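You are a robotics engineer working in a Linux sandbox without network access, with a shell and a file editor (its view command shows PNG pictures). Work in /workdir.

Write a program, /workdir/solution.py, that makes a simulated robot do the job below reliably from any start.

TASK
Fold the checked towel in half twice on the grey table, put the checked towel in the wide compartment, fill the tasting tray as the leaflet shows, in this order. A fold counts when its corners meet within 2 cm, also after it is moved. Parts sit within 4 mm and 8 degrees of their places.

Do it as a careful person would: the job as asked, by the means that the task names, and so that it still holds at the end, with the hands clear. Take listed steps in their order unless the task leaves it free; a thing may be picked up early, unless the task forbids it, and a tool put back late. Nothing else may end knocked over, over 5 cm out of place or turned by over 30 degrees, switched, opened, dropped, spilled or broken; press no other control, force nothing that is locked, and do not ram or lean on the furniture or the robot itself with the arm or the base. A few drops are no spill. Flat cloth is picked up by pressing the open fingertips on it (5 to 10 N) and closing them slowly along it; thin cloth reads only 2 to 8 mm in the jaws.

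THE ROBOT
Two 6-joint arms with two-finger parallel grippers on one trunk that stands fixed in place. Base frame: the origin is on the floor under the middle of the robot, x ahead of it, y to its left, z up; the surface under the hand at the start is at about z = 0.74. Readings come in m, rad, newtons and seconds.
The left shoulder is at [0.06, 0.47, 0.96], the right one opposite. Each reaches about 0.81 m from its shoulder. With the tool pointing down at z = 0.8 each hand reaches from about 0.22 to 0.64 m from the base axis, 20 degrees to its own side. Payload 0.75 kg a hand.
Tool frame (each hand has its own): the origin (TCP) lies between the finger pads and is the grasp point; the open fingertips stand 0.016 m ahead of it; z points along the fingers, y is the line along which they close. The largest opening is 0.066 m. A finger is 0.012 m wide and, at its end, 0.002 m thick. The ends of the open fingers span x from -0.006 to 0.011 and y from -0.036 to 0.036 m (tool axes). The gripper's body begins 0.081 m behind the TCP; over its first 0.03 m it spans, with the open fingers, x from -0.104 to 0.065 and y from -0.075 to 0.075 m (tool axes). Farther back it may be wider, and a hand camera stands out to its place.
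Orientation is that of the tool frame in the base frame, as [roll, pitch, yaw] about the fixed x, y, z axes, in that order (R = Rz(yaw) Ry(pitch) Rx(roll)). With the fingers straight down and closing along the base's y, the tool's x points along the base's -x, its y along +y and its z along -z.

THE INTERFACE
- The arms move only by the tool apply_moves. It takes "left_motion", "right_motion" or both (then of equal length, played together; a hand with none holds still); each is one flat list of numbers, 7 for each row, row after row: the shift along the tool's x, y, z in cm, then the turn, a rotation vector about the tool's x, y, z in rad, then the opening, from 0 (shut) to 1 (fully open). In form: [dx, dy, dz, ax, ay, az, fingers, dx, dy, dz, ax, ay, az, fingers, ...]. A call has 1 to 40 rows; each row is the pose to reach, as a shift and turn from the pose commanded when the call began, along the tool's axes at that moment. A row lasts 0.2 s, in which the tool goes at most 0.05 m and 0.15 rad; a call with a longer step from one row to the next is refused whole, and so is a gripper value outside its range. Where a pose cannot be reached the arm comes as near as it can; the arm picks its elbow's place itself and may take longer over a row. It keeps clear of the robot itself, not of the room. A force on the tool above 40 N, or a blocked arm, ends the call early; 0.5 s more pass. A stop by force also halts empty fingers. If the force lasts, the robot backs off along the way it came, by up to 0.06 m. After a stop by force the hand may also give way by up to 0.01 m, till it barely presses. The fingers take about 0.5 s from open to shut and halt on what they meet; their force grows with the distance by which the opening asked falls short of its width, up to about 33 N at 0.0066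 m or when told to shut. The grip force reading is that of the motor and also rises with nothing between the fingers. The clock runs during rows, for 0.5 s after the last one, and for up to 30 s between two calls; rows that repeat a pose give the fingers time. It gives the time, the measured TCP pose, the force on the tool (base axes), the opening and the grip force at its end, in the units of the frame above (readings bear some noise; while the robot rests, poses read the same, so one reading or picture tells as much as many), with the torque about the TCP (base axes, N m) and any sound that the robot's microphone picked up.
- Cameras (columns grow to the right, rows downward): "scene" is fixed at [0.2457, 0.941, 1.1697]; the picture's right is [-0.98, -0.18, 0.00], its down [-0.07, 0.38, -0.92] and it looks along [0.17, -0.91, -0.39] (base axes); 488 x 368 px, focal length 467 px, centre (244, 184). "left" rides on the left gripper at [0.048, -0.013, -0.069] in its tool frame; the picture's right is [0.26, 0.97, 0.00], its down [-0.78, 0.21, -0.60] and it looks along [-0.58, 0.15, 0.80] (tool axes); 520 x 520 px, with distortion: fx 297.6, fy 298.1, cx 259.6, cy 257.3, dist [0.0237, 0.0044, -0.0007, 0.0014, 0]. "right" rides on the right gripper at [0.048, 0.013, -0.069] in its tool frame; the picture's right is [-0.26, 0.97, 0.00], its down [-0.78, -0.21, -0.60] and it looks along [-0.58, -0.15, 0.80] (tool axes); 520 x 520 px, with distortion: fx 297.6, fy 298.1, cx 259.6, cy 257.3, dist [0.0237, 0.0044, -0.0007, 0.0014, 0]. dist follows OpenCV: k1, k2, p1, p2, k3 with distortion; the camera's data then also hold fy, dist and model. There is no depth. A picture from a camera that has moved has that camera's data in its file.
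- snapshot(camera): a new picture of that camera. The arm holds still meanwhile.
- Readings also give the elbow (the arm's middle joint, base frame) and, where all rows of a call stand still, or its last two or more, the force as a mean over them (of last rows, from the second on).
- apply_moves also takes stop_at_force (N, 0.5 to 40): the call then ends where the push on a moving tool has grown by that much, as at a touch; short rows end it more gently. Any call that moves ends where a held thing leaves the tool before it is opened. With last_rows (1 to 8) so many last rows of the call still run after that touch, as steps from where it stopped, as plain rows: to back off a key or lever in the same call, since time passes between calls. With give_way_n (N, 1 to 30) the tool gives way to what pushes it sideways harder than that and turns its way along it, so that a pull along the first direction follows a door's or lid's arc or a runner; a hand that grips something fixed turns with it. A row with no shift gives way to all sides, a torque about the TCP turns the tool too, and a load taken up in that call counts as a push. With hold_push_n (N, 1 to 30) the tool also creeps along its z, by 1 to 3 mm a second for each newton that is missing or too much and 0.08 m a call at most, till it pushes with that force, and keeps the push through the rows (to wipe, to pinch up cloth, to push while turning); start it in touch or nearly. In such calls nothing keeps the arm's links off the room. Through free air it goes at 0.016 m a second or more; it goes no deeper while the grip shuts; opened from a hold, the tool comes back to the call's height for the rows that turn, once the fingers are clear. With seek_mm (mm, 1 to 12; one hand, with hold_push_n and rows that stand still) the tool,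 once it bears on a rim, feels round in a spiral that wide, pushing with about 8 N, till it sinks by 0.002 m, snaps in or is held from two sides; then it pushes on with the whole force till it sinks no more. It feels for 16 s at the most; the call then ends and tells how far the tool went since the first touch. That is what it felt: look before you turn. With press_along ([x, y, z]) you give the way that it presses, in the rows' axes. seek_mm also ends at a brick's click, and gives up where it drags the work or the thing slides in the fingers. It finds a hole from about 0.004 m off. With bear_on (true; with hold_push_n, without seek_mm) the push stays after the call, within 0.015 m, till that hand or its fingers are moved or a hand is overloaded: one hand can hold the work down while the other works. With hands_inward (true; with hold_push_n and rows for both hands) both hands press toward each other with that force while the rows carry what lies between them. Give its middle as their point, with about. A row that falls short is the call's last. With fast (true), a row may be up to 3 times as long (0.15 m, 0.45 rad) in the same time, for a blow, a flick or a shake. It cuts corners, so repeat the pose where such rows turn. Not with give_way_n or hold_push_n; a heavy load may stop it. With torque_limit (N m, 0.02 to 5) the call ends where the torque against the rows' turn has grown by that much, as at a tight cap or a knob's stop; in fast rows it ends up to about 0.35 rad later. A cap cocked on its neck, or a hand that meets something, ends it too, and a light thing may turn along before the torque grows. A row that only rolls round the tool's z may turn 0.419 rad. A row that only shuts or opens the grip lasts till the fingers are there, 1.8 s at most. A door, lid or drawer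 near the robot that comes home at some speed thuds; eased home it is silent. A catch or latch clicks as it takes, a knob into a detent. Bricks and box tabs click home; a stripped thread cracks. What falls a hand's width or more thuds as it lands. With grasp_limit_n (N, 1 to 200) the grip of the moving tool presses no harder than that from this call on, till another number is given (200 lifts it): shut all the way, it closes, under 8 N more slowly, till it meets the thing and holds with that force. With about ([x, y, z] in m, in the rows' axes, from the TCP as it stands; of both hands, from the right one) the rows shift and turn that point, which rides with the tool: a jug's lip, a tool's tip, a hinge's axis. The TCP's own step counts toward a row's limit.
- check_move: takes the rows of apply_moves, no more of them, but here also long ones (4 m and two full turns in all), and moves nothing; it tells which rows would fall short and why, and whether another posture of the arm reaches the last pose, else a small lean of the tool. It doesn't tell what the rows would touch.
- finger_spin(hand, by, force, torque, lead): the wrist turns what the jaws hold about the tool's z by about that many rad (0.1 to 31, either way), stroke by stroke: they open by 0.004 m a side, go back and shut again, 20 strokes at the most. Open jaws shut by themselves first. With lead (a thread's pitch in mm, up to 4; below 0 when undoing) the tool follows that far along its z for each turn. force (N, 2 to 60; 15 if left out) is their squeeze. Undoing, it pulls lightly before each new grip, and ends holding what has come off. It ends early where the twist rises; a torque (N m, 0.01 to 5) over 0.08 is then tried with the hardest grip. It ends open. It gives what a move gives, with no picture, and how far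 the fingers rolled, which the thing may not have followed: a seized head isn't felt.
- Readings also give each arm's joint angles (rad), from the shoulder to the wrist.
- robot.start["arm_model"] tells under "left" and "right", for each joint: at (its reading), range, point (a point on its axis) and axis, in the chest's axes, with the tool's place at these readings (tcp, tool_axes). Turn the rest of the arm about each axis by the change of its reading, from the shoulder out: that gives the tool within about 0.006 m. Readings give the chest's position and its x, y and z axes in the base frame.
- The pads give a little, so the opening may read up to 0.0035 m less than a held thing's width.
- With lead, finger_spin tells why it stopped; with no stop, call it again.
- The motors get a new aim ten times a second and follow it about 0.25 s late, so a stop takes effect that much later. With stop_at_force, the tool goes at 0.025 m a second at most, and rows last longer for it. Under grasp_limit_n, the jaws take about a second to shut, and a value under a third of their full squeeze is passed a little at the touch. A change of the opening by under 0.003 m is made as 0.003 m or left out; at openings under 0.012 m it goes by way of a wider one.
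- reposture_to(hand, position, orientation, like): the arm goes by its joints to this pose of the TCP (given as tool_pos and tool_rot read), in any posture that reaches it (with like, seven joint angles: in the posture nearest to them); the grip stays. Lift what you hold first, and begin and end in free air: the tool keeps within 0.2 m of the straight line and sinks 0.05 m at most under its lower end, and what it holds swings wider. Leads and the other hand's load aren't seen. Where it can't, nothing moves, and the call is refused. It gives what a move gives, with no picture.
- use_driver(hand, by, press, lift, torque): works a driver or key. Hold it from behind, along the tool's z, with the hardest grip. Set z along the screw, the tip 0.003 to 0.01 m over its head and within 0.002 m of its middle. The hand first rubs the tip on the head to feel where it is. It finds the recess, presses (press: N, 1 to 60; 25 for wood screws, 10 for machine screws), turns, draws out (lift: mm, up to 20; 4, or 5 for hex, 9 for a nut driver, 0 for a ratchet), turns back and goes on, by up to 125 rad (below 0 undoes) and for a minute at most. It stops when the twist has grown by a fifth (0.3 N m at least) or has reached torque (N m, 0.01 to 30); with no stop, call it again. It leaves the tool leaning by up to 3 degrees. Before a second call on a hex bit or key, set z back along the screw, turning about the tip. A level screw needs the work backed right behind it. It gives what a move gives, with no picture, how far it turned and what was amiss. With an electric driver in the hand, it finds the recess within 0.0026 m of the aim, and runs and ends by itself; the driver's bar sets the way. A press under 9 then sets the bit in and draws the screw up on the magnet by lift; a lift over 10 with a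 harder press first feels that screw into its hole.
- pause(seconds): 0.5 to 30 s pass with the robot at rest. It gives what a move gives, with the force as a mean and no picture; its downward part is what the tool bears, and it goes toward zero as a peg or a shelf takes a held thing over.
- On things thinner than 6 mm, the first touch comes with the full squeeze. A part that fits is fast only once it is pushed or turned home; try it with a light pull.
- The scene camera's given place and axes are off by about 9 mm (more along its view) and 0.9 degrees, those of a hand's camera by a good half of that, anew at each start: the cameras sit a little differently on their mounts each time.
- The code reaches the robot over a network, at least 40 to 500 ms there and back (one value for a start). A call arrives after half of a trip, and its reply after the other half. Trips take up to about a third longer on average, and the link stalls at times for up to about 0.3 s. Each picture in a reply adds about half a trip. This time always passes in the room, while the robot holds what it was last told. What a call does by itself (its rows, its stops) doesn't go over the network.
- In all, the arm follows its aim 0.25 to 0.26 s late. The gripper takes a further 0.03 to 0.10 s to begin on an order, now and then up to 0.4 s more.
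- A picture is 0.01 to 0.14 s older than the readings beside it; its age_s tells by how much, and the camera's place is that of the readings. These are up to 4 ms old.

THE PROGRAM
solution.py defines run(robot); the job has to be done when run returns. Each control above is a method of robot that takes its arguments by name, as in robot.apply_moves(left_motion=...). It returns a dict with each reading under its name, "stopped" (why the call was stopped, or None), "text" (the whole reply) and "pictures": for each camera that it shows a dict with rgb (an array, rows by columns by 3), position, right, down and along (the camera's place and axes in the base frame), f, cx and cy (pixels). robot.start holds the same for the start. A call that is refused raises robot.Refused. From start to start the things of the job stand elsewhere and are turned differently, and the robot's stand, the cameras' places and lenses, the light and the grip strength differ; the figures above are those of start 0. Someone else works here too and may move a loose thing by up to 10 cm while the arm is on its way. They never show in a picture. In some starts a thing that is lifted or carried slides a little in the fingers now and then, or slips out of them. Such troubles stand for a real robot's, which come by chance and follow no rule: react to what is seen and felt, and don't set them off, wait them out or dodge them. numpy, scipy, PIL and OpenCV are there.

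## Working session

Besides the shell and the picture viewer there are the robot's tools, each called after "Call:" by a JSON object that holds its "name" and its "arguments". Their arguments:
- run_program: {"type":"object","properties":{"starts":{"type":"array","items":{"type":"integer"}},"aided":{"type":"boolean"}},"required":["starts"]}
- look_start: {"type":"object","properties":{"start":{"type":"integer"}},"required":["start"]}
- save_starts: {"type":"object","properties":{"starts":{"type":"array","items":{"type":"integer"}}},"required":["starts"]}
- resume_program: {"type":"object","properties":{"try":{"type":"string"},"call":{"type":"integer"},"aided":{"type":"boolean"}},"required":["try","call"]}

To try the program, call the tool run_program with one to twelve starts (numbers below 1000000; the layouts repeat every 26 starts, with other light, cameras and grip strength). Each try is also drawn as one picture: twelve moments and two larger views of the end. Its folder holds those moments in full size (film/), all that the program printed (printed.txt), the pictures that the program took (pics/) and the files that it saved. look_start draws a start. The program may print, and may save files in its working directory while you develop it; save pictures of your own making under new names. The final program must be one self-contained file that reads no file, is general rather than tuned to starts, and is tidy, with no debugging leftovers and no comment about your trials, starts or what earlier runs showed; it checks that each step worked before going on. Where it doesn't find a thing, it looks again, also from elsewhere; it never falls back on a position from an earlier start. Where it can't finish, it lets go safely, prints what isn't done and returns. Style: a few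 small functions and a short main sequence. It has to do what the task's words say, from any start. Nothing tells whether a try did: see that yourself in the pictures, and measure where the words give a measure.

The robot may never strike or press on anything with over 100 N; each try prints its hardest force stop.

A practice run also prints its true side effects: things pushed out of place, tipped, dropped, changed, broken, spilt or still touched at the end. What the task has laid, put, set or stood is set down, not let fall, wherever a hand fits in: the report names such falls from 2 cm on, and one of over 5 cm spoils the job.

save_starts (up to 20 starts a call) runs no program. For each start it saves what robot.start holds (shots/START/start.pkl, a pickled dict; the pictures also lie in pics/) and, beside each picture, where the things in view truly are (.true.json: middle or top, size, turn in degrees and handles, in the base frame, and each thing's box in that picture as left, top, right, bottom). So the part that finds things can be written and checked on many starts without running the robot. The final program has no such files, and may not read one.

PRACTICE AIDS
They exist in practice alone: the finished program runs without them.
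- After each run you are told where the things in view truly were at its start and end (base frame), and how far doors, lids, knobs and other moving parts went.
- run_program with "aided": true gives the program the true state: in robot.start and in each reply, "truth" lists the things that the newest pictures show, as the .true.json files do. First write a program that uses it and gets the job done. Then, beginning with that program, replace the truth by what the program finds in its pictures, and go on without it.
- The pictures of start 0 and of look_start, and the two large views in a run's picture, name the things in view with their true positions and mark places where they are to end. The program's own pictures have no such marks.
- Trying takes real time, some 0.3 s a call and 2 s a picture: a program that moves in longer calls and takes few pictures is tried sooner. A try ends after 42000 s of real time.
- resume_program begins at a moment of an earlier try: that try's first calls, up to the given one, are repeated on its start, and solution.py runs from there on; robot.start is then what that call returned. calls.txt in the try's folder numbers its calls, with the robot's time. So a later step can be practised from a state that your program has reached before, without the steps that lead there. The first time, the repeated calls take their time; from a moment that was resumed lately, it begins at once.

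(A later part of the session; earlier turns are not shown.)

```bash
cd /workdir/dev; cat parts/p2_view.py parts/p3_towel.py parts/p4_survey.py
```

```text
# ---------------------------------------------------------------- pictures

def camera_pose(picture):
    axes = np.array([picture["right"], picture["down"], picture["along"]], float).T
    return pose(turn(angle_of(axes)), np.array(picture["position"], float))


class View:
    """A picture of a hand's camera, with the true pose of the camera and the tool."""

    def __init__(self, picture, arm):
        self.rgb, self.arm = picture["rgb"], arm
        self.lens = np.array([[picture["f"], 0, picture["cx"]], [0, picture["fy"], picture["cy"]], [0, 0, 1.0]])
        self.distortion = np.array(picture["dist"], float)
        self.joints, self.reading, self.width = arm.joints, arm.reading, arm.width
        self.stated = camera_pose(picture)
        self.logs = cv2.GaussianBlur(np.log(self.rgb.astype(np.float32) + 25), (0, 0), 0.8)
        self.update()

    def update(self, offsets=None):
        """Work out the true poses from the arm's calibration."""
        arm = self.arm
        self.tool = arm.correction(self.joints, arm.offsets if offsets is None else offsets) @ self.reading
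        self.camera = self.tool @ arm.mount @ arm.remount

    def project(self, points, camera=None):
        camera = self.camera if camera is None else camera
        local = (np.asarray(points, float) - camera[:3, 3]) @ camera[:3, :3]
        x, y = (np.clip(local[..., k] / np.maximum(local[..., 2], 1e-3), -3, 3) for k in (0, 1))
        k1, k2, p1, p2, _ = self.distortion
        r2 = x * x + y * y
        radial = 1 + k1 * r2 + k2 * r2 * r2
        bent = np.stack([x * radial + 2 * p1 * x * y + p2 * (r2 + 2 * x * x),
                         y * radial + p1 * (r2 + 2 * y * y) + 2 * p2 * x * y], -1)
        return bent * np.diag(self.lens)[:2] + self.lens[:2, 2]

    def rays(self, pixels):
        flat = cv2.undistortPoints(np.asarray(pixels, float).reshape(-1, 1, 2), self.lens, self.distortion)
        return np.c_[flat[:, 0], np.ones(len(flat))] @ self.camera[:3, :3].T

    def ground(self, pixels, z):
        """Where these pixels lie if they are at height z."""
        rays, eye = self.rays(pixels), self.camera[:3, 3]
        return eye + rays * ((z - eye[2]) / np.minimum(rays[:, 2], -1e-3))[:, None]

    def clear(self, margin=8):
        """Mask of the pixels that the hand's own fingers leave free."""
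        mask = np.zeros(self.rgb.shape[:2], np.uint8)
        for side in (-1, 1):
            shape = FINGER_HULL * [1, side, 1] + [0, side * self.width / 2, 0]
            shape = (shape[:, None] + (shape[None] - shape[:, None]) * np.linspace(0, 1, 5)[:, None, None, None])
            outline = self.project(place(self.tool, shape.reshape(-1, 3)))
            cv2.fillConvexPoly(mask, cv2.convexHull(outline.astype(np.int32)), 1)
        mask[[0, -1]] = mask[:, [0, -1]] = 1
        return cv2.dilate(mask, cv2.getStructuringElement(cv2.MORPH_ELLIPSE, (2 * margin + 1,) * 2)) == 0

    def plan(self, grid, image):
        """`image` as it appears at the 3-D points of `grid`."""
        pixels = self.project(grid).astype(np.float32)
        return cv2.remap(image, pixels[..., 0], pixels[..., 1], cv2.INTER_LINEAR)

    def edges(self, pixels, normals, span):
        """For each pixel, how far along its normal the strongest edge nearby lies, and its strength."""
        along = np.arange(-span - 1, span + 1.01, 0.5)
        across = normals[:, ::-1] * [-1, 1]
        profile = 0
        for aside in (-1.5, 0, 1.5):
            spots = (pixels[:, None] + across[:, None] * aside + normals[:, None] * along[:, None]).astype(np.float32)
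            profile += cv2.remap(self.logs, spots[..., 0], spots[..., 1], cv2.INTER_LINEAR,
                                 borderMode=cv2.BORDER_REPLICATE) / 3
        slope = norm(profile[:, 2:] - profile[:, :-2])
        before, here, after, along = slope[:, :-2], slope[:, 1:-1], slope[:, 2:], along[2:-2]
        score = np.where((here >= before) & (here >= after), here, 0) * np.exp(-0.8 * (along / span) ** 2)
        best = np.arange(len(pixels)), score.argmax(1)
        a, b, c = before[best], here[best], after[best]
        return along[best[1]] + np.clip(0.25 * (a - c) / np.minimum(a - 2 * b + c, -1e-6), -0.25, 0.25), score[best]

    def outline(self, points, tangents):
        """Pixels and picture normals of points on 3-D edges."""
        pixels = self.project(points)
        return pixels, unit(self.project(points + 1e-4 * tangents) - pixels)[:, ::-1] * [1, -1]

    def fit(self, shape, start, spread, spans, mask=None):
        """Move the numbers of `shape` (giving edge points and tangents) until it lies on the picture's edges.

        `spread` tells how far each number may be off. Gives the numbers and the share of points that fit.
        """
        start, spread = np.array(start, float), np.array(spread, float)
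        numbers, share = start.copy(), 0.0
        for span in spans:
            pixels, normals = self.outline(*shape(numbers))
            seen = inside(np.ones(self.rgb.shape[:2], bool) if mask is None else mask, pixels)
            if seen.sum() < 12:
                return numbers, 0.0
            pixels, normals = pixels[seen], normals[seen]
            gaps, strength = self.edges(pixels, normals, span)
            slopes = np.stack([((self.project(shape(numbers + 1e-3 * step)[0][seen]) - pixels) * normals).sum(1)
                               for step in np.diag(spread)], 1) * 1e3
            change, noise = np.zeros(len(start)), 0.25 * span
            for _ in range(5):
                weights = (strength > 0.02) / (noise ** 2 + (gaps - slopes @ change) ** 2) / 4
                change = np.linalg.solve(slopes.T @ (slopes * weights[:, None]) + np.eye(len(start)),
                                         slopes.T @ (gaps * weights) - (numbers - start) / spread)
            numbers = numbers + change * spread
            share = np.mean((abs(gaps - slopes @ change) < 0.9) & (strength > 0.02))
        return numbers, share


def inside(mask, pixels):
    """Which pixels lie on the mask."""
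    cols, rows = np.moveaxis(np.round(pixels).astype(int), -1, 0)
    within = (cols >= 0) & (rows >= 0) & (cols < mask.shape[1]) & (rows < mask.shape[0])
    return within & mask[rows * within, cols * within]


def segment(start, end, count):
    start, end = np.array(start, float), np.array(end, float)
    return start + (end - start) * ((np.arange(count) + 0.5) / count)[:, None], np.tile(unit(end - start), (count, 1))


def joined(edges):
    return tuple(np.vstack(part) for part in zip(*edges))


def moved(frame, edges):
    return place(frame, edges[0]), edges[1] @ frame[:3, :3].T


def table_grid(low, high, z, cell):
    x, y = np.meshgrid(np.arange(low[0], high[0], cell), np.arange(low[1], high[1], cell), indexing="ij")
    return np.stack([x, y, np.full_like(x, z)], -1)


# ---------------------------------------------------------------- calibration

FINGER_HULL = np.array([[0.0084, 0, 0.016], [-0.0013, 0, 0.016], [0.0084, 0.0025, 0.016], [-0.0213, 0.0052, -0.04],
                        [0.0156, 0.0176, -0.02], [0.021, 0.031, -0.04], [0.021, 0.0052, -0.04],
                        [-0.026, 0.006, -0.06], [0.021, 0.031, -0.06]])
CLOTH = TABLE + 0.002     # height of the flat towel's face
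CHECK = 0.05              # spacing of its dark squares


def finger_edges(width):
    """The outline of both fingertips in the tool frame."""
    edges = []
    for side in (-1, 1):
        corner = lambda x, y, z: (x, side * (width / 2 - 0.0002 + y), z)
        edges += [segment(corner(0.0074, 0, 0.0159), corner(-0.0003, 0, 0.0159), 10),
                  segment(corner(-0.00125, 0, 0.0159), corner(-0.0213, 0.0054, -0.04), 20),
                  segment(corner(0.0084, 0.0023, 0.0159), corner(0.0156, 0.0176, -0.02), 20)]
    return joined(edges)


def calibrate_mount(views):
    """Find how the camera sits on its hand from where the open fingers appear in its pictures."""
    view, arm = views[0], views[0].arm
    own = view.logs
    view.logs = np.mean([v.logs for v in views], 0)
    edges = moved(np.linalg.inv(arm.mount), finger_edges(view.width))
    shape = lambda six: moved(view.camera @ np.linalg.inv(nudge(six)), edges)
    steps = np.arange(-0.016, 0.0161, 0.001)
    shifts = np.stack(np.meshgrid(steps[6:-6], steps[6:-6], steps), -1).reshape(-1, 3)
    pixels, normals = view.project(edges[0] - shifts[:, None], np.eye(4)), view.outline(*shape(np.zeros(6)))[1]
    grey = cv2.GaussianBlur(view.logs.max(2), (0, 0), 1.5)
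    sides = [cv2.remap(grey, *np.moveaxis(pixels + way * normals, -1, 0).astype(np.float32), cv2.INTER_LINEAR,
                       borderMode=cv2.BORDER_REPLICATE) for way in (-4, 4)]
    start = np.r_[0, 0, 0, shifts[np.minimum(abs(sides[0] - sides[1]), 0.6).mean(1).argmax()]]
    six, share = view.fit(shape, start, [0.006] * 3 + [0.005] * 3, (8, 6, 4, 3, 3))
    view.logs = own
    if share < 0.6:
        raise Failed(f"the {arm.name} camera does not show its fingers")
    arm.remount = nudge(six)
    for v in views:
        v.update()


def dark_squares(view, z=CLOTH):
    """Pixels of the towel's dark blue squares, taken to lie at height z."""
    foot, cell = view.camera[:2, 3], 0.001
    reach = min(0.42, 1.7 * (view.camera[2, 3] - z))
    grid = table_grid(foot - reach, foot + reach, z, cell)
    logs, seen = view.plan(grid, view.logs), view.plan(grid, view.clear().astype(np.float32)) > 0.99
    seen &= (grid - view.camera[:3, 3]) @ view.camera[:3, 2] > 0.03
    blob = lambda image: cv2.GaussianBlur(image, (0, 0), 3.0)
    ring = lambda image: cv2.GaussianBlur(image, (0, 0), 9.0)
    red, blue = logs[..., 0].copy(), logs[..., 2] - logs[..., 0]
    score, tint = ring(red) - blob(red), blob(blue) - ring(blue)
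    peaks = (score == ndimage.maximum_filter(score, 21)) & (score > 0.12) & (tint > 0.05)
    peaks &= ndimage.minimum_filter(seen, 27, mode="constant")
    sharp, spots = cv2.GaussianBlur(blue - red, (0, 0), 1.0), []
    for i, j in np.argwhere(peaks):
        patch = sharp[i - 11:i + 12, j - 11:j + 12]
        top, rim = np.median(patch[8:15, 8:15]), np.percentile(np.r_[patch[[0, -1]].ravel(), patch[:, [0, -1]].ravel()], 85)
        weight = np.clip((patch - rim) / max(top - rim, 1e-3) * 4 - 1.5, 0, 1)
        if 110 < weight.sum() < 290:
            spots.append(grid[i, j] + np.r_[(np.array(ndimage.center_of_mass(weight)) - 11) * cell, 0])
    return view.project(np.reshape(spots, (-1, 3)))


def number_squares(spots):
    """Row and column of each of these squares in their largest patch (nan for strays); all as complex numbers."""
    gaps = spots[None] - spots[:, None]
    near = abs(abs(gaps) - CHECK) < 0.013
    gaps = gaps * np.exp(-1j * np.angle(np.sum(gaps[near] ** 4)) / 4) / CHECK
    steps = np.round(gaps)
    linked = near & (abs(gaps - steps) < 0.25)
    numbers = np.full(len(spots), np.nan, complex)
    if linked.any():
        queue = [linked.sum(1).argmax()]
        numbers[queue[0]] = 0
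        for known in queue:
            for other in np.flatnonzero(linked[known] & np.isnan(numbers)):
                numbers[other] = numbers[known] + steps[known, other]
                queue.append(other)
    return numbers


def means(values, groups):
    return (np.bincount(groups, values.real) + 1j * np.bincount(groups, values.imag)) / np.bincount(groups)


def calibrate_joints(arms, views):
    """Find the joints' offsets that make all pictures agree on the flat towel's squares.

    Gives the squares' rows and columns, their places, and how often each was seen.
    """
    sightings = []
    for view in views:
        pixels = dark_squares(view)
        numbers = number_squares(flat(view.ground(pixels, CLOTH))) if len(pixels) > 5 else np.array([np.nan])
        if np.isfinite(numbers).sum() > 5:
            sightings.append((view, pixels[np.isfinite(numbers)], numbers[np.isfinite(numbers)]))
    if any(sum(view.arm is arm for view, _, _ in sightings) < 4 for arm in arms):
        raise Failed("the towel is not to be seen")
    mounts = [arm.remount for arm in arms]
    which = np.concatenate([np.full(len(pixels), k) for k, (_, pixels, _) in enumerate(sightings)])
    numbers = np.concatenate([numbers for _, _, numbers in sightings])

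    def spots(guess):
        for arm, mount, nine in zip(arms, mounts, guess.reshape(-1, 9)):
            tips = place(np.linalg.inv(arm.mount @ mount), TIP)
            arm.offsets = nine[:6] * np.radians([1, 1, 1, 2, 2, 2])
            arm.remount = mount @ pose(turn(0.005 * nine[6:]), tips, tips)
        for view in views:
            view.update()
        return np.concatenate([flat(view.ground(pixels, CLOTH)) for view, pixels, _ in sightings])

    def off_grid(places, numbers, groups):
        """How far squares lie off a regular grid that each group may shift; and that grid's step."""
        places, numbers = places - means(places, groups)[groups], numbers - means(numbers, groups)[groups]
        step = CHECK * np.exp(1j * np.angle(np.vdot(numbers, places)))
        return places - step * numbers, step

    guess, _ = best_fit(lambda guess: off_grid(spots(guess), numbers, which)[0].view(float) / 0.005, 9 * len(arms), 3)
    places = spots(guess)
    places /= off_grid(places, numbers, which)[1]
    origin = np.angle(np.exp(2j * np.pi * places.view(float).reshape(-1, 2)).sum(0)).view(complex) / (2 * np.pi)
    keys, square = np.unique(np.round(places - origin), return_inverse=True)
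    noise = np.concatenate([0.0002 + 0.001 * norm(view.ground(pixels, CLOTH) - view.camera[:3, 3])
                            for view, pixels, _ in sightings])

    def residuals(guess):
        places = spots(guess)
        middles = means(places, square)
        return np.r_[(places - middles[square]) / noise,
                     off_grid(middles, keys, np.zeros(len(keys), int))[0] / 0.005].view(float)

    guess, left = best_fit(residuals, 9 * len(arms), 7)
    if np.percentile(abs(left), 90) > 3:
        raise Failed("the pictures of the towel do not agree")
    return keys, means(spots(guess), square), np.bincount(square)


# ---------------------------------------------------------------- the towel

TOWEL = 0.30 + 0.40j      # its length away from the robot and across; places on it are complex numbers as well


def stripes_at(views, sheet, spots, across):
    """How much darker the towel is on these spots of its stripes than `across` from them."""
    contrasts = []
    for view in views:
        clear = view.clear()
        trios = [view.project(np.c_[p.real, p.imag, np.full(len(p), CLOTH)])
                 for p in (sheet(spots + way * across) for way in (0, -1, 1))]
        seen = np.all([inside(clear, pixels) for pixels in trios], 0)
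        on, one, other = (view.logs[tuple(np.round(pixels[seen]).astype(int).T[::-1])][:, 0] for pixels in trios)
        contrasts += list(np.minimum(one, other) - on)
    return np.median(contrasts) if contrasts else 0.0


def smooth_map(sources, targets, reach=0.07):
    """A smooth function through the plane that takes the sources to the targets."""
    def mapping(spots):
        out = []
        for spot in np.ravel(spots):
            gaps = sources - spot
            weights = 1 / (1 + (abs(gaps) / reach) ** 3)
            basis = np.c_[np.ones(len(gaps)), gaps.real, gaps.imag] * weights[:, None]
            out.append(np.linalg.lstsq(basis, targets * weights, rcond=None)[0][0])
        return np.reshape(out, np.shape(spots))
    return mapping


def map_towel(views, keys, places, counts):
    """A function from places on the flat towel (0 is its near right corner) to places on the table."""
    size = np.round(TOWEL / CHECK)
    within = lambda first: ((keys - first).real >= 0) & ((keys - first).real < size.real) & \
                           ((keys - first).imag >= 0) & ((keys - first).imag < size.imag)
    first = max((a + 1j * b for a in set(keys.real) for b in set(keys.imag)), key=lambda f: counts[within(f)].sum())
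    good = within(first)
    if len(set(keys[good].real)) < size.real or len(set(keys[good].imag)) < size.imag:
        raise Failed("only a part of the towel is to be seen")
    spots = (keys[good] - first) * CHECK
    sheet, margin = smooth_map(spots, places[good]), 0
    for along, across, length, count in ((1, 1j, TOWEL.real, size.imag), (1j, 1, TOWEL.imag, size.real)):
        row = across * CHECK * np.arange(1, count - 1)
        before, after = (stripes_at(views, sheet, row + along * beyond, across * CHECK / 2)
                         for beyond in (-CHECK / 2, length - CHECK / 2))
        margin += along * (0.007 if after > before else CHECK - 0.007)
    return smooth_map(spots + margin, places[good])


def survey_towel(arms):
    """Look at the towel from several sides with both hands, calibrate the arms on it, and map it."""
    def look_from(tilt, heading, ahead, aside, z):
        spot = lambda arm: at([centre.real + ahead, centre.imag + arm.side * aside], z)
        move({arm: arm.nearest(pose(aim(tilt, -arm.side * heading), spot(arm))) for arm in arms})
        return [arm.look() for arm in arms]

    centre = 0.45 + 0j
    views = look_from(-15, 0, -0.12, 0.14, 1.0)
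    spots = np.concatenate([flat(view.ground(dark_squares(view), CLOTH)) for view in views])
    if len(spots) > 10:
        centre = np.clip(np.median(spots.real), 0.36, 0.54) + 1j * np.clip(np.median(spots.imag), -0.05, 0.05)
    for station in ((-10, -25, -0.10, 0.12, 0.91), (25, 30, -0.08, 0.13, 0.90), (-10, 95, 0.03, 0.22, 0.94),
                    (20, 75, -0.04, 0.36, 0.95), (-20, 30, -0.06, 0.15, 0.93)):
        views += look_from(*station)
    for arm in arms:
        calibrate_mount([view for view in views if view.arm is arm])
    sheet = map_towel(views, *calibrate_joints(arms, views))
    for arm in arms:
        arm.goal = arm.tool
    return sheet
```

```bash
cd /workdir/dev; cat build.sh parts/devlog.py parts/cloth0.py parts/exp5.py parts/exp6.py replay.py mont.py truth.py
```

```text
#!/bin/bash
# usage: build.sh exp.py  -> dev build ; parts p*.py in order
cd /workdir/dev/parts; cat $(ls p[0-9]*.py | LC_ALL=C sort) devlog.py ids.py "$@" > /workdir/solution.py; python3 -m py_compile /workdir/solution.py
cat $(ls p[0-9]*.py | LC_ALL=C sort) > /workdir/dev/lib.py


# ---- DEV ONLY
import pickle, time
LOG = []
class Logged:
    def __init__(s, robot):
        s.r = robot; s.start = robot.start; s.Refused = robot.Refused; s.last = robot.start; s.truth = robot.start.get('truth'); s.n = 0
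        LOG.append(('start', robot.start))
    def __getattr__(s, name):
        def call(**kw):
            s.n += 1
            r = getattr(s.r, name)(**kw)
            if r.get('truth'): s.truth = r['truth']
            if 'time' in r: s.last = r
            LOG.append((name, kw, r, s.n))
            return r
        return call
    def thing(s, name):
        for t in s.truth or []:
            if t['name'] == name: return t
OUT = open('out.txt', 'w')
def note(*a):
    with np.printoptions(precision=4, suppress=True, linewidth=200): print(*a, file=OUT, flush=True)
def keep(tag, obj): LOG.append(('keep', tag, obj))
def dump(): pickle.dump(LOG, open('log.pkl', 'wb'))
def xyz(c, z): return np.array([c.real, c.imag, z])
def corners(robot): return np.array(robot.thing('checked towel')['own_corners'])
def tw(robot, tag):
    t = robot.thing('checked towel'); c = corners(robot)
    note(tag, robot.last['time'], 'top', t['top_z'], 'open', t['lies_open'], 'gaps', [int(1000*norm(c[i]-c[j])) for i, j in ((0,1),(2,3),(0,3),(1,2),(0,2),(1,3))], '|', (c*1000).astype(int).tolist())
def shot(robot, tag): robot.snapshot(camera='scene'); tw(robot, tag)
def pinch(robot, goals, opening, force):
    move({a: shifted(g, .010*UP) for a, g in goals.items()}, {a: opening for a in goals}, within=.003)
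    move(goals, step=.004, free=False)
    rub({a: [opening]*6 for a in goals}, hold_push_n=force)
    for k in range(3):
        n = max(3, int(14*max(a.width for a in goals)/JAWS))
        r = rub({a: np.r_[np.linspace(a.width/JAWS, 0, n+1)[1:], 0, 0, 0] for a in goals}, hold_push_n=force)
        note(' close', (r['stopped'] or '')[:30], [a.width for a in goals])
        if not r['stopped']: break
        rub({a: [a.width/JAWS]*6 for a in goals}, hold_push_n=force)
def carry(goals, mid, ways, step=.012):
    for xy, z, yaw in ways:
        frame = pose(turn(np.radians(yaw)*UP), xyz(xy, TABLE+z), xyz(mid, TABLE))
        r = move({a: frame@g for a, g in goals.items()}, step=step)
        if r['stopped'] or min(a.width for a in goals) < .001: note('  carry', z, r['stopped'], [a.width for a in goals])
def letgo(arms, opening=.35):
    rub({a: np.linspace(0, opening, 4)[1:] for a in arms})
    move({a: shifted(a.goal, .05*UP) for a in arms}, step=.015)
def fold1(robot, arms, bias=.005, opening=1.0, inset=.028):
    L, R = arms
    sheet = survey_towel(arms); keep('calib', {a.name: (a.offsets, a.remount) for a in arms})
    gauge = np.mean(sheet(np.array([0,.3,.3+.4j,.4j])) - flat(corners(robot)))
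    tray = robot.thing('tasting tray')['centre']; x0 = max(tray[0]-.19+.015, .29) + gauge.real
    spots = {a: sheet(.15+bias+.2j+a.side*(.2-inset)*1j) for a in arms}; mid = (spots[L]+spots[R])/2
    yaw = np.degrees(np.angle((spots[L]-spots[R])/1j))
    goals = {a: pose(aim(0, yaw-90*a.side), xyz(spots[a], TABLE+.001), TIP) for a in arms}
    move({a: a.nearest(shifted(g, .14*UP)) for a, g in goals.items()})
    pinch(robot, goals, opening, 7)
    y = mid.imag*1j
    carry(goals, mid, [(mid, .04, 0), (x0+.175+y, .15, -yaw), (x0+.155+y, .12, -yaw), (x0+.09+y, .055, -yaw), (x0+.028+y, .008, -yaw)])
    letgo(arms, .5); shot(robot, 'fold1')
    return gauge, x0, y
def xyz(c, z): return np.array([c.real, c.imag, z])
def tw(robot, tag):
    t = robot.thing('checked towel'); c = np.array(t['own_corners'])
    note(tag, robot.last['time'], 'top', t['top_z'], 'open', t['lies_open'], (c*1000).astype(int).tolist(), 'gaps', [int(1000*norm(c[i]-c[j])) for i, j in ((0,1),(2,3),(0,3),(1,2),(0,2),(1,3))])
def shot(robot, tag): robot.snapshot(camera='scene'); tw(robot, tag)
def pinch(robot, goals, opening, force, plain):
    move({a: shifted(g, .010*UP) for a, g in goals.items()}, {a: opening for a in goals}, within=.002)
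    move(goals, step=.004, free=False)
    stand({a: [opening]*6 for a in goals}, hold_push_n=force)
    note(' press', [a.tip for a in goals], [a.force for a in goals])
    for k in range(3):
        n = max(3, int(14*max(a.width for a in goals)/JAWS))
        r = stand({a: np.r_[np.linspace(a.width/JAWS, 0, n+1)[1:], 0, 0, 0] for a in goals}, **({} if plain else dict(hold_push_n=force)))
        note(' close', r['stopped'], [a.width for a in goals], [a.tip for a in goals], [a.force for a in goals])
        if not r['stopped']: break
        stand({a: [a.width/JAWS]*6 for a in goals}, hold_push_n=force)
def carry(goals, mid, ways, step=.012):
    """ways: (xy complex of the middle, height, yaw)"""
    for xy, z, yaw in ways:
        frame = pose(turn(np.radians(yaw)*UP), xyz(xy, TABLE+z), xyz(mid, TABLE))
        r = move({a: frame@g for a, g in goals.items()}, step=step)
        if r['stopped']: note('  stopped', r['stopped'])
def letgo(arms, opening=.35):
    stand({a: np.linspace(0, opening, 4)[1:] for a in arms})
    move({a: shifted(a.goal, .05*UP) for a in arms}, step=.015)
def run(robot):
    sid = start_id(robot); robot = Logged(robot)
    arms = L, R = Arm(robot, 'left'), Arm(robot, 'right')
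    mode, opening, force, trans = {0:('A',1,7,1), 1:('A',.7,7,2), 2:('A',1,10,1), 3:('B',1,7,1), 4:('B',.7,7,2), 5:('B',.8,10,1), 6:('B',.8,7,2), 7:('B',.7,10,1)}[sid]
    plain = sid % 2
    note(sid, mode, opening, force, trans, 'plain', plain)
    try:
        sheet = survey_towel(arms); keep('calib', {a.name: (a.offsets, a.remount) for a in arms})
        tray = robot.thing('tasting tray')['centre']; x0 = max(tray[0]-.19+.015, .29)
        spots = {a: sheet(.15+.2j+a.side*.172j) for a in arms}; mid = (spots[L]+spots[R])/2
        yaw = np.degrees(np.angle((spots[L]-spots[R])/1j))
        goals = {a: pose(aim(0, yaw-90*a.side), xyz(spots[a], TABLE+.001), TIP) for a in arms}
        move({a: a.nearest(shifted(g, .14*UP)) for a, g in goals.items()})
        pinch(robot, goals, .8, 7, plain)
        y = mid.imag*1j
        carry(goals, mid, [(mid, .05, 0), (x0+.175+y, .165, -yaw), (x0+.155+y, .135, -yaw), (x0+.09+y, .07, -yaw), (x0+.012+y, .010, -yaw)])
        letgo(arms); move({a: shifted(a.goal, np.array([.03,0,.12])) for a in arms}); L.look(); R.look(); shot(robot, 'fold1')
        c = flat(np.array(robot.thing('checked towel')['own_corners']))
        mid = x0+.075+y; note('mid', mid, 'true far edge', c.mean())
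        if mode == 'A':
            goals = {R: pose(aim(0, 0), xyz(mid, TABLE+.003), TIP)}
            move({L: pose(aim(0,-30), np.array([.3,.35,1.0])), R: shifted(goals[R], .1*UP)})
        else:
            goals = {L: pose(aim(0, 0), xyz(mid+.045, TABLE+.003), TIP), R: pose(aim(38, 0), xyz(mid-.045, TABLE+.003), TIP)}
            move({L: L.nearest(shifted(goals[L], np.array([0,.12,.12]))), R: shifted(goals[R], np.array([0,-.12,.12]))})
            move({a: shifted(g, .04*UP) for a, g in goals.items()})
        pinch(robot, goals, opening, force, plain)
        carry(goals, mid, [(mid, .05, 0)]); shot(robot, 'lift')
        carry(goals, mid, [(mid-.035, .225, 0)]); shot(robot, 'hang'); note('  forces', [a.force for a in goals], [a.width for a in goals])
        x1 = x0-.0
        carry(goals, mid, [(mid-.02, .225, 45), (mid, .225, 90), (x1+.20+.05j, .21, 90)] if 0 else [(mid-.02, .225, 45), (x1+.0+.02j, .22, 90)], step=.02); shot(robot, 'turned')
        carry(goals, mid, [(x1+.015+.02j, .185, 90), (x1+.10+.02j, .095, 90), (x1+.205+.02j, .012, 90)]); shot(robot, 'laid')
        letgo(list(goals)); move({a: a.nearest(shifted(a.goal, np.array([-.08,a.side*.08,.12]))) for a in goals}); R.look(); shot(robot, 'fold2')
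        move({L: pose(aim(0,-30), np.array([.3,.35,1.0]))})
        mid = x1+(.18 if trans == 1 else .105)+.02j
        goals = {R: pose(aim(25, 90), xyz(mid, TABLE+.006), TIP)}
        move({R: shifted(goals[R], .05*UP)})
        pinch(robot, goals, 1.0, force, plain)
        home = tray[0]+1j*(tray[1]-.041)
        if trans == 1:
            carry(goals, mid, [(mid-.08, .15, 0), (mid-.12, .23, 0)]); shot(robot, 'hang')
            carry(goals, mid, [(home-.11, .23, 0)], step=.025)
            carry(goals, mid, [(home-.10, .185, 0), (home-.01, .095, 0), (home+.085, .024, 0)])
        else:
            carry(goals, mid, [(mid, .13, 0)]); shot(robot, 'hang')
            carry(goals, mid, [(home, .13, 0)], step=.025)
            carry(goals, mid, [(home, .02, 0)])
        letgo([R], .5); move({R: shifted(R.goal, np.array([-.03,-.05,.13]))}); R.look(); shot(robot, 'end')
    except Failed as e:
        import traceback; note(traceback.format_exc()[-700:])
    finally:
        dump()
VARS = [(.075,0,0,10),(.075,0,0,16),(.075,0,0,25),(.055,0,0,7),(.055,2.5,0,7),(.055,2.5,1,7),(.04,2.5,1,7),(.04,2.5,0,7),(.045,15,1,5),(.04,35,1,5),(.055,0,1,7),(.045,6,1,7)]
def run(robot):
    sid = start_id(robot); robot = Logged(robot)
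    arms = L, R = Arm(robot, 'left'), Arm(robot, 'right')
    try:
        gauge, x0, y = fold1(robot, arms)
        for k in range(5):
            vi = ([0,1,2,3,4,7,8,10].index(sid)*3//2 + 5*k) % 12
            overlap, roll, still, force = VARS[vi]
            c = flat(corners(robot)) + gauge; paths = {}; n = 16
            for a, (b, t) in ((R, c[[0,1]]), (L, c[[3,2]])):
                rot = turn(np.radians(roll)*np.array([0,1.,0])) @ aim(0, -90*a.side)   # far finger lower
                outer = np.sign(rot[0,1]); cr = np.cos(np.radians(roll))
                yy = (b.imag+t.imag)/2 - a.side*.022; inner = min(b.real, t.real) - overlap
                paths[a] = [pose(rot, np.array([inner + w*cr + (1-still)*(JAWS-w)/2*cr, yy, TABLE + (.003 if overlap > .07 else .0005)]), TIP + [0, outer*w/2, 0]) for w in np.linspace(JAWS, 0, n+1)]
            move({a: shifted(p[0], .04*UP) for a, p in paths.items()}, {L: 1, R: 1})
            move({a: shifted(p[0], .012*UP) for a, p in paths.items()}, within=.002)
            move({a: p[0] for a, p in paths.items()}, step=.004, free=False)
            rub({a: [1]*6 for a in arms}, hold_push_n=force)
            grips = np.r_[np.linspace(1, 0, n+1)[1:], 0, 0, 0]
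            r = rub({a: grips for a in arms}, {a: p[1:] for a, p in paths.items()}, hold_push_n=force); stop = (r['stopped'] or '')[:18]
            if stop: rub({a: [0]*5 for a in arms})
            w0 = [a.width for a in arms]
            if k == 0: L.look(); R.look()
            move({a: shifted(p[-1], np.array([-.015,0,.07])) for a, p in paths.items()}, step=.012); robot.snapshot(camera='scene')
            z = ((corners(robot)[:,2]-TABLE)*1000).astype(int)
            note('T', vi, 'k', k, 's', sid, 'L bot/top', z[3], z[2], 'R', z[0], z[1], 'w', w0, [a.width for a in arms], 'gap0', int(abs(c[2]-c[3])*1000), int(abs(c[0]-c[1])*1000), stop)
            if k == 0: L.look(); R.look()
            move({a: shifted(p[-1], np.array([.03,0,.008])) for a, p in paths.items()}, step=.012)
            letgo(arms, .6); shot(robot, ' back')
    except Failed as e:
        import traceback; note(traceback.format_exc()[-700:])
    finally:
        dump()
import pickle, numpy as np, lib
from lib import *
class Rb: pass
def load(d): return pickle.load(open(f'/workdir/runs/{d}/log.pkl','rb'))
def replay(d):
    log=load(d); r=Rb(); r.start=log[0][1]
    arms={n:Arm(r,n) for n in('left','right')}; views=[]
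    for e in log[1:]:
        if e[0]=='keep':
            if e[1]=='calib':
                for n,(o,m) in e[2].items(): arms[n].offsets,arms[n].remount=o,m
                for v in views: v.update()
        elif e[0]=='snapshot':
            n=e[1]['camera']
            if n in arms:
                v=View(e[2]['pictures'][n],arms[n]); v.truth={t['name']:t for t in e[2].get('truth',[])}; v.n=e[3]; views.append(v)
        elif 'time' in e[2]:
            for a in arms.values(): a.read(e[2])
    return log,arms,views
def kept(log,tag): return [e[2] for e in log if e[0]=='keep' and e[1]==tag]
import sys, cv2, numpy as np
def mont(files, out, cols, scale=1.0, labels=None):
    ims=[cv2.imread(f) if isinstance(f,str) else f for f in files]
    ims=[cv2.resize(i,None,fx=scale,fy=scale,interpolation=cv2.INTER_AREA if scale<1 else cv2.INTER_CUBIC) for i in ims]
    h=max(i.shape[0] for i in ims); w=max(i.shape[1] for i in ims)
    rows=(len(ims)+cols-1)//cols
    M=np.zeros((rows*h,cols*w,3),np.uint8)
    for k,i in enumerate(ims):
        r,c=divmod(k,cols)
        M[r*h:r*h+i.shape[0],c*w:c*w+i.shape[1]]=i
        if labels: 
            cv2.putText(M,str(labels[k]),(c*w+4,r*h+16),0,0.5,(0,0,0),3)
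            cv2.putText(M,str(labels[k]),(c*w+4,r*h+16),0,0.5,(0,255,255),1)
    cv2.imwrite(out,M)
if __name__=='__main__':
    out=sys.argv[1]; cols=int(sys.argv[2]); sc=float(sys.argv[3]); fs=sys.argv[4:]
    mont(fs,out,cols,sc,[f.split('/')[-3][-8:]+'/'+f.split('/')[-1][:-4] if f.count('/')>=2 else f for f in fs])
import json,pickle,numpy as np
def truth(s):
    T={}
    for c in ['scene','left','right']:
        for t in json.load(open(f'/workdir/shots/{s}/pics/000_{c}.true.json'))['things']: T[t['name']]=t
    return T
def start(s): return pickle.load(open(f'/workdir/shots/{s}/start.pkl','rb'))
```

View /workdir/start0/pics/000_scene.png

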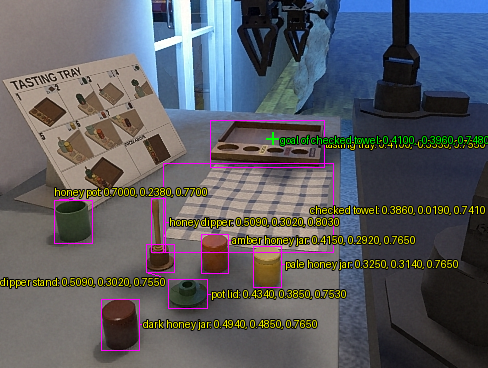

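```bash
cd /workdir/runs/008_start3; ls . film pics | head -70; cat out.txt | cut -c1-220
```

```text
.:
calls.txt
film
film.png
log.pkl
out.txt
pics
printed.txt
solution.py

film:
00_0s.png
01_13s.png
02_34s.png
03_59s.png
04_75s.png
05_86s.png
06_109s.png
07_123s.png
08_130s.png
09_143s.png
10_173s.png
11_182s.png

pics:
000_left.json
000_left.png
000_right.json
000_right.png
000_scene.json
000_scene.png
002_left.json
002_left.png
003_right.json
003_right.png
006_left.json
006_left.png
007_right.json
007_right.png
009_left.json
009_left.png
010_right.json
010_right.png
013_left.json
013_left.png
014_right.json
014_right.png
016_left.json
016_left.png
017_right.json
017_right.png
020_left.json
020_left.png
021_right.json
021_right.png
045_left.json
045_left.png
046_right.json
046_right.png
047_scene.json
047_scene.png
057_scene.json
057_scene.png
059_scene.json
059_scene.png
062_scene.json
062_scene.png
067_scene.json
067_scene.png
072_right.json
3 B 1 7 1 plain 1
 press [array([0.4847, 0.1893, 0.7431]), array([ 0.4852, -0.1535,  0.743 ])] [array([-0.6,  0.4, 11.4]), array([-6.9, -4.5, 11.5])]
 close stopped in row 10 (right hand): the held thing left the tool; the commanded pose is now the measured one [0.0045, 0.0047] [array([0.4861, 0.1876, 0.7429]), array([ 0.489 , -0.1524,  0.7433])] [array([ 5. , -2. ,  
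 close None [0.0022, 0.002] [array([0.4896, 0.186 , 0.7429]), array([ 0.4946, -0.1486,  0.7428])] [array([-7.1,  3.6, 10.6]), array([ 0.9, -0.4, 10.1])]
fold1 79.0 top 0.757 open 0.53 [[429, -193, 741], [442, -187, 743], [437, 215, 742], [434, 207, 741]] gaps [14, 8, 400, 402, 408, 394]
mid (0.365+0.016982436569448756j) true far edge (0.4355+0.010499999999999995j)
 press [array([0.4111, 0.0164, 0.7437]), array([0.322 , 0.0227, 0.7473])] [array([-7.3,  9. ,  9.9]), array([-3.8, -8.3, 10.7])]
 close None [0.0085, 0.0079] [array([0.4155, 0.0161, 0.7438]), array([0.3267, 0.0249, 0.7474])] [array([ 5.7, -6.2, 11.5]), array([ 0.4, -1.1,  8. ])]
lift 104.6 top 0.795 open 0.44 [[431, -170, 741], [450, -151, 741], [431, 180, 743], [426, 175, 741]] gaps [26, 7, 345, 331, 350, 326]
hang 109.2 top 0.985 open 0.09 [[311, 9, 742], [385, -2, 782], [394, 43, 798], [360, 26, 781]] gaps [84, 41, 64, 48, 105, 37]
  forces [array([ 1.4, -3. , -0.6]), array([ 2.7,  0.9, -6.2])] [0.0079, 0.0034]
turned 114.4 top 0.985 open 0.1 [[320, -20, 741], [312, 79, 782], [274, 83, 801], [280, 40, 777]] gaps [107, 49, 80, 42, 127, 50]
laid 123.3 top 0.776 open 0.29 [[313, -16, 741], [367, 83, 741], [356, 100, 741], [318, 37, 741]] gaps [112, 73, 53, 20, 123, 67]
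fold2 134.3 top 0.779 open 0.31 [[313, -15, 741], [368, 82, 741], [356, 100, 741], [319, 38, 741]] gaps [111, 72, 53, 21, 122, 65]
 press [array([0.4774, 0.0324, 0.7484])] [array([-11.9, -12.7,   8.7])]
 close None [0.0068] [array([0.4751, 0.0363, 0.7481])] [array([-4.8, -3.7,  7. ])]
hang 162.8 top 0.995 open 0.1 [[343, 115, 747], [394, 98, 741], [321, 107, 899], [329, 53, 842]] gaps [54, 78, 114, 174, 153, 128]
end 180.8 top 0.781 open 0.32 [[341, -284, 763], [356, -299, 753], [468, -308, 750], [420, -371, 761]] gaps [23, 79, 117, 112, 129, 96]
```

```bash
cd /workdir/runs/008_start3; python3 ../../dev/mont.py /workdir/dev/m.png 3 1.0 pics/057_scene.png pics/059_scene.png pics/062_scene.png film/04_75s.png film/05_86s.png film/06_109s.png; python3 -c "
import cv2;print(cv2.imread('film/06_109s.png').shape)"
```

```text
(400, 640, 3)
```

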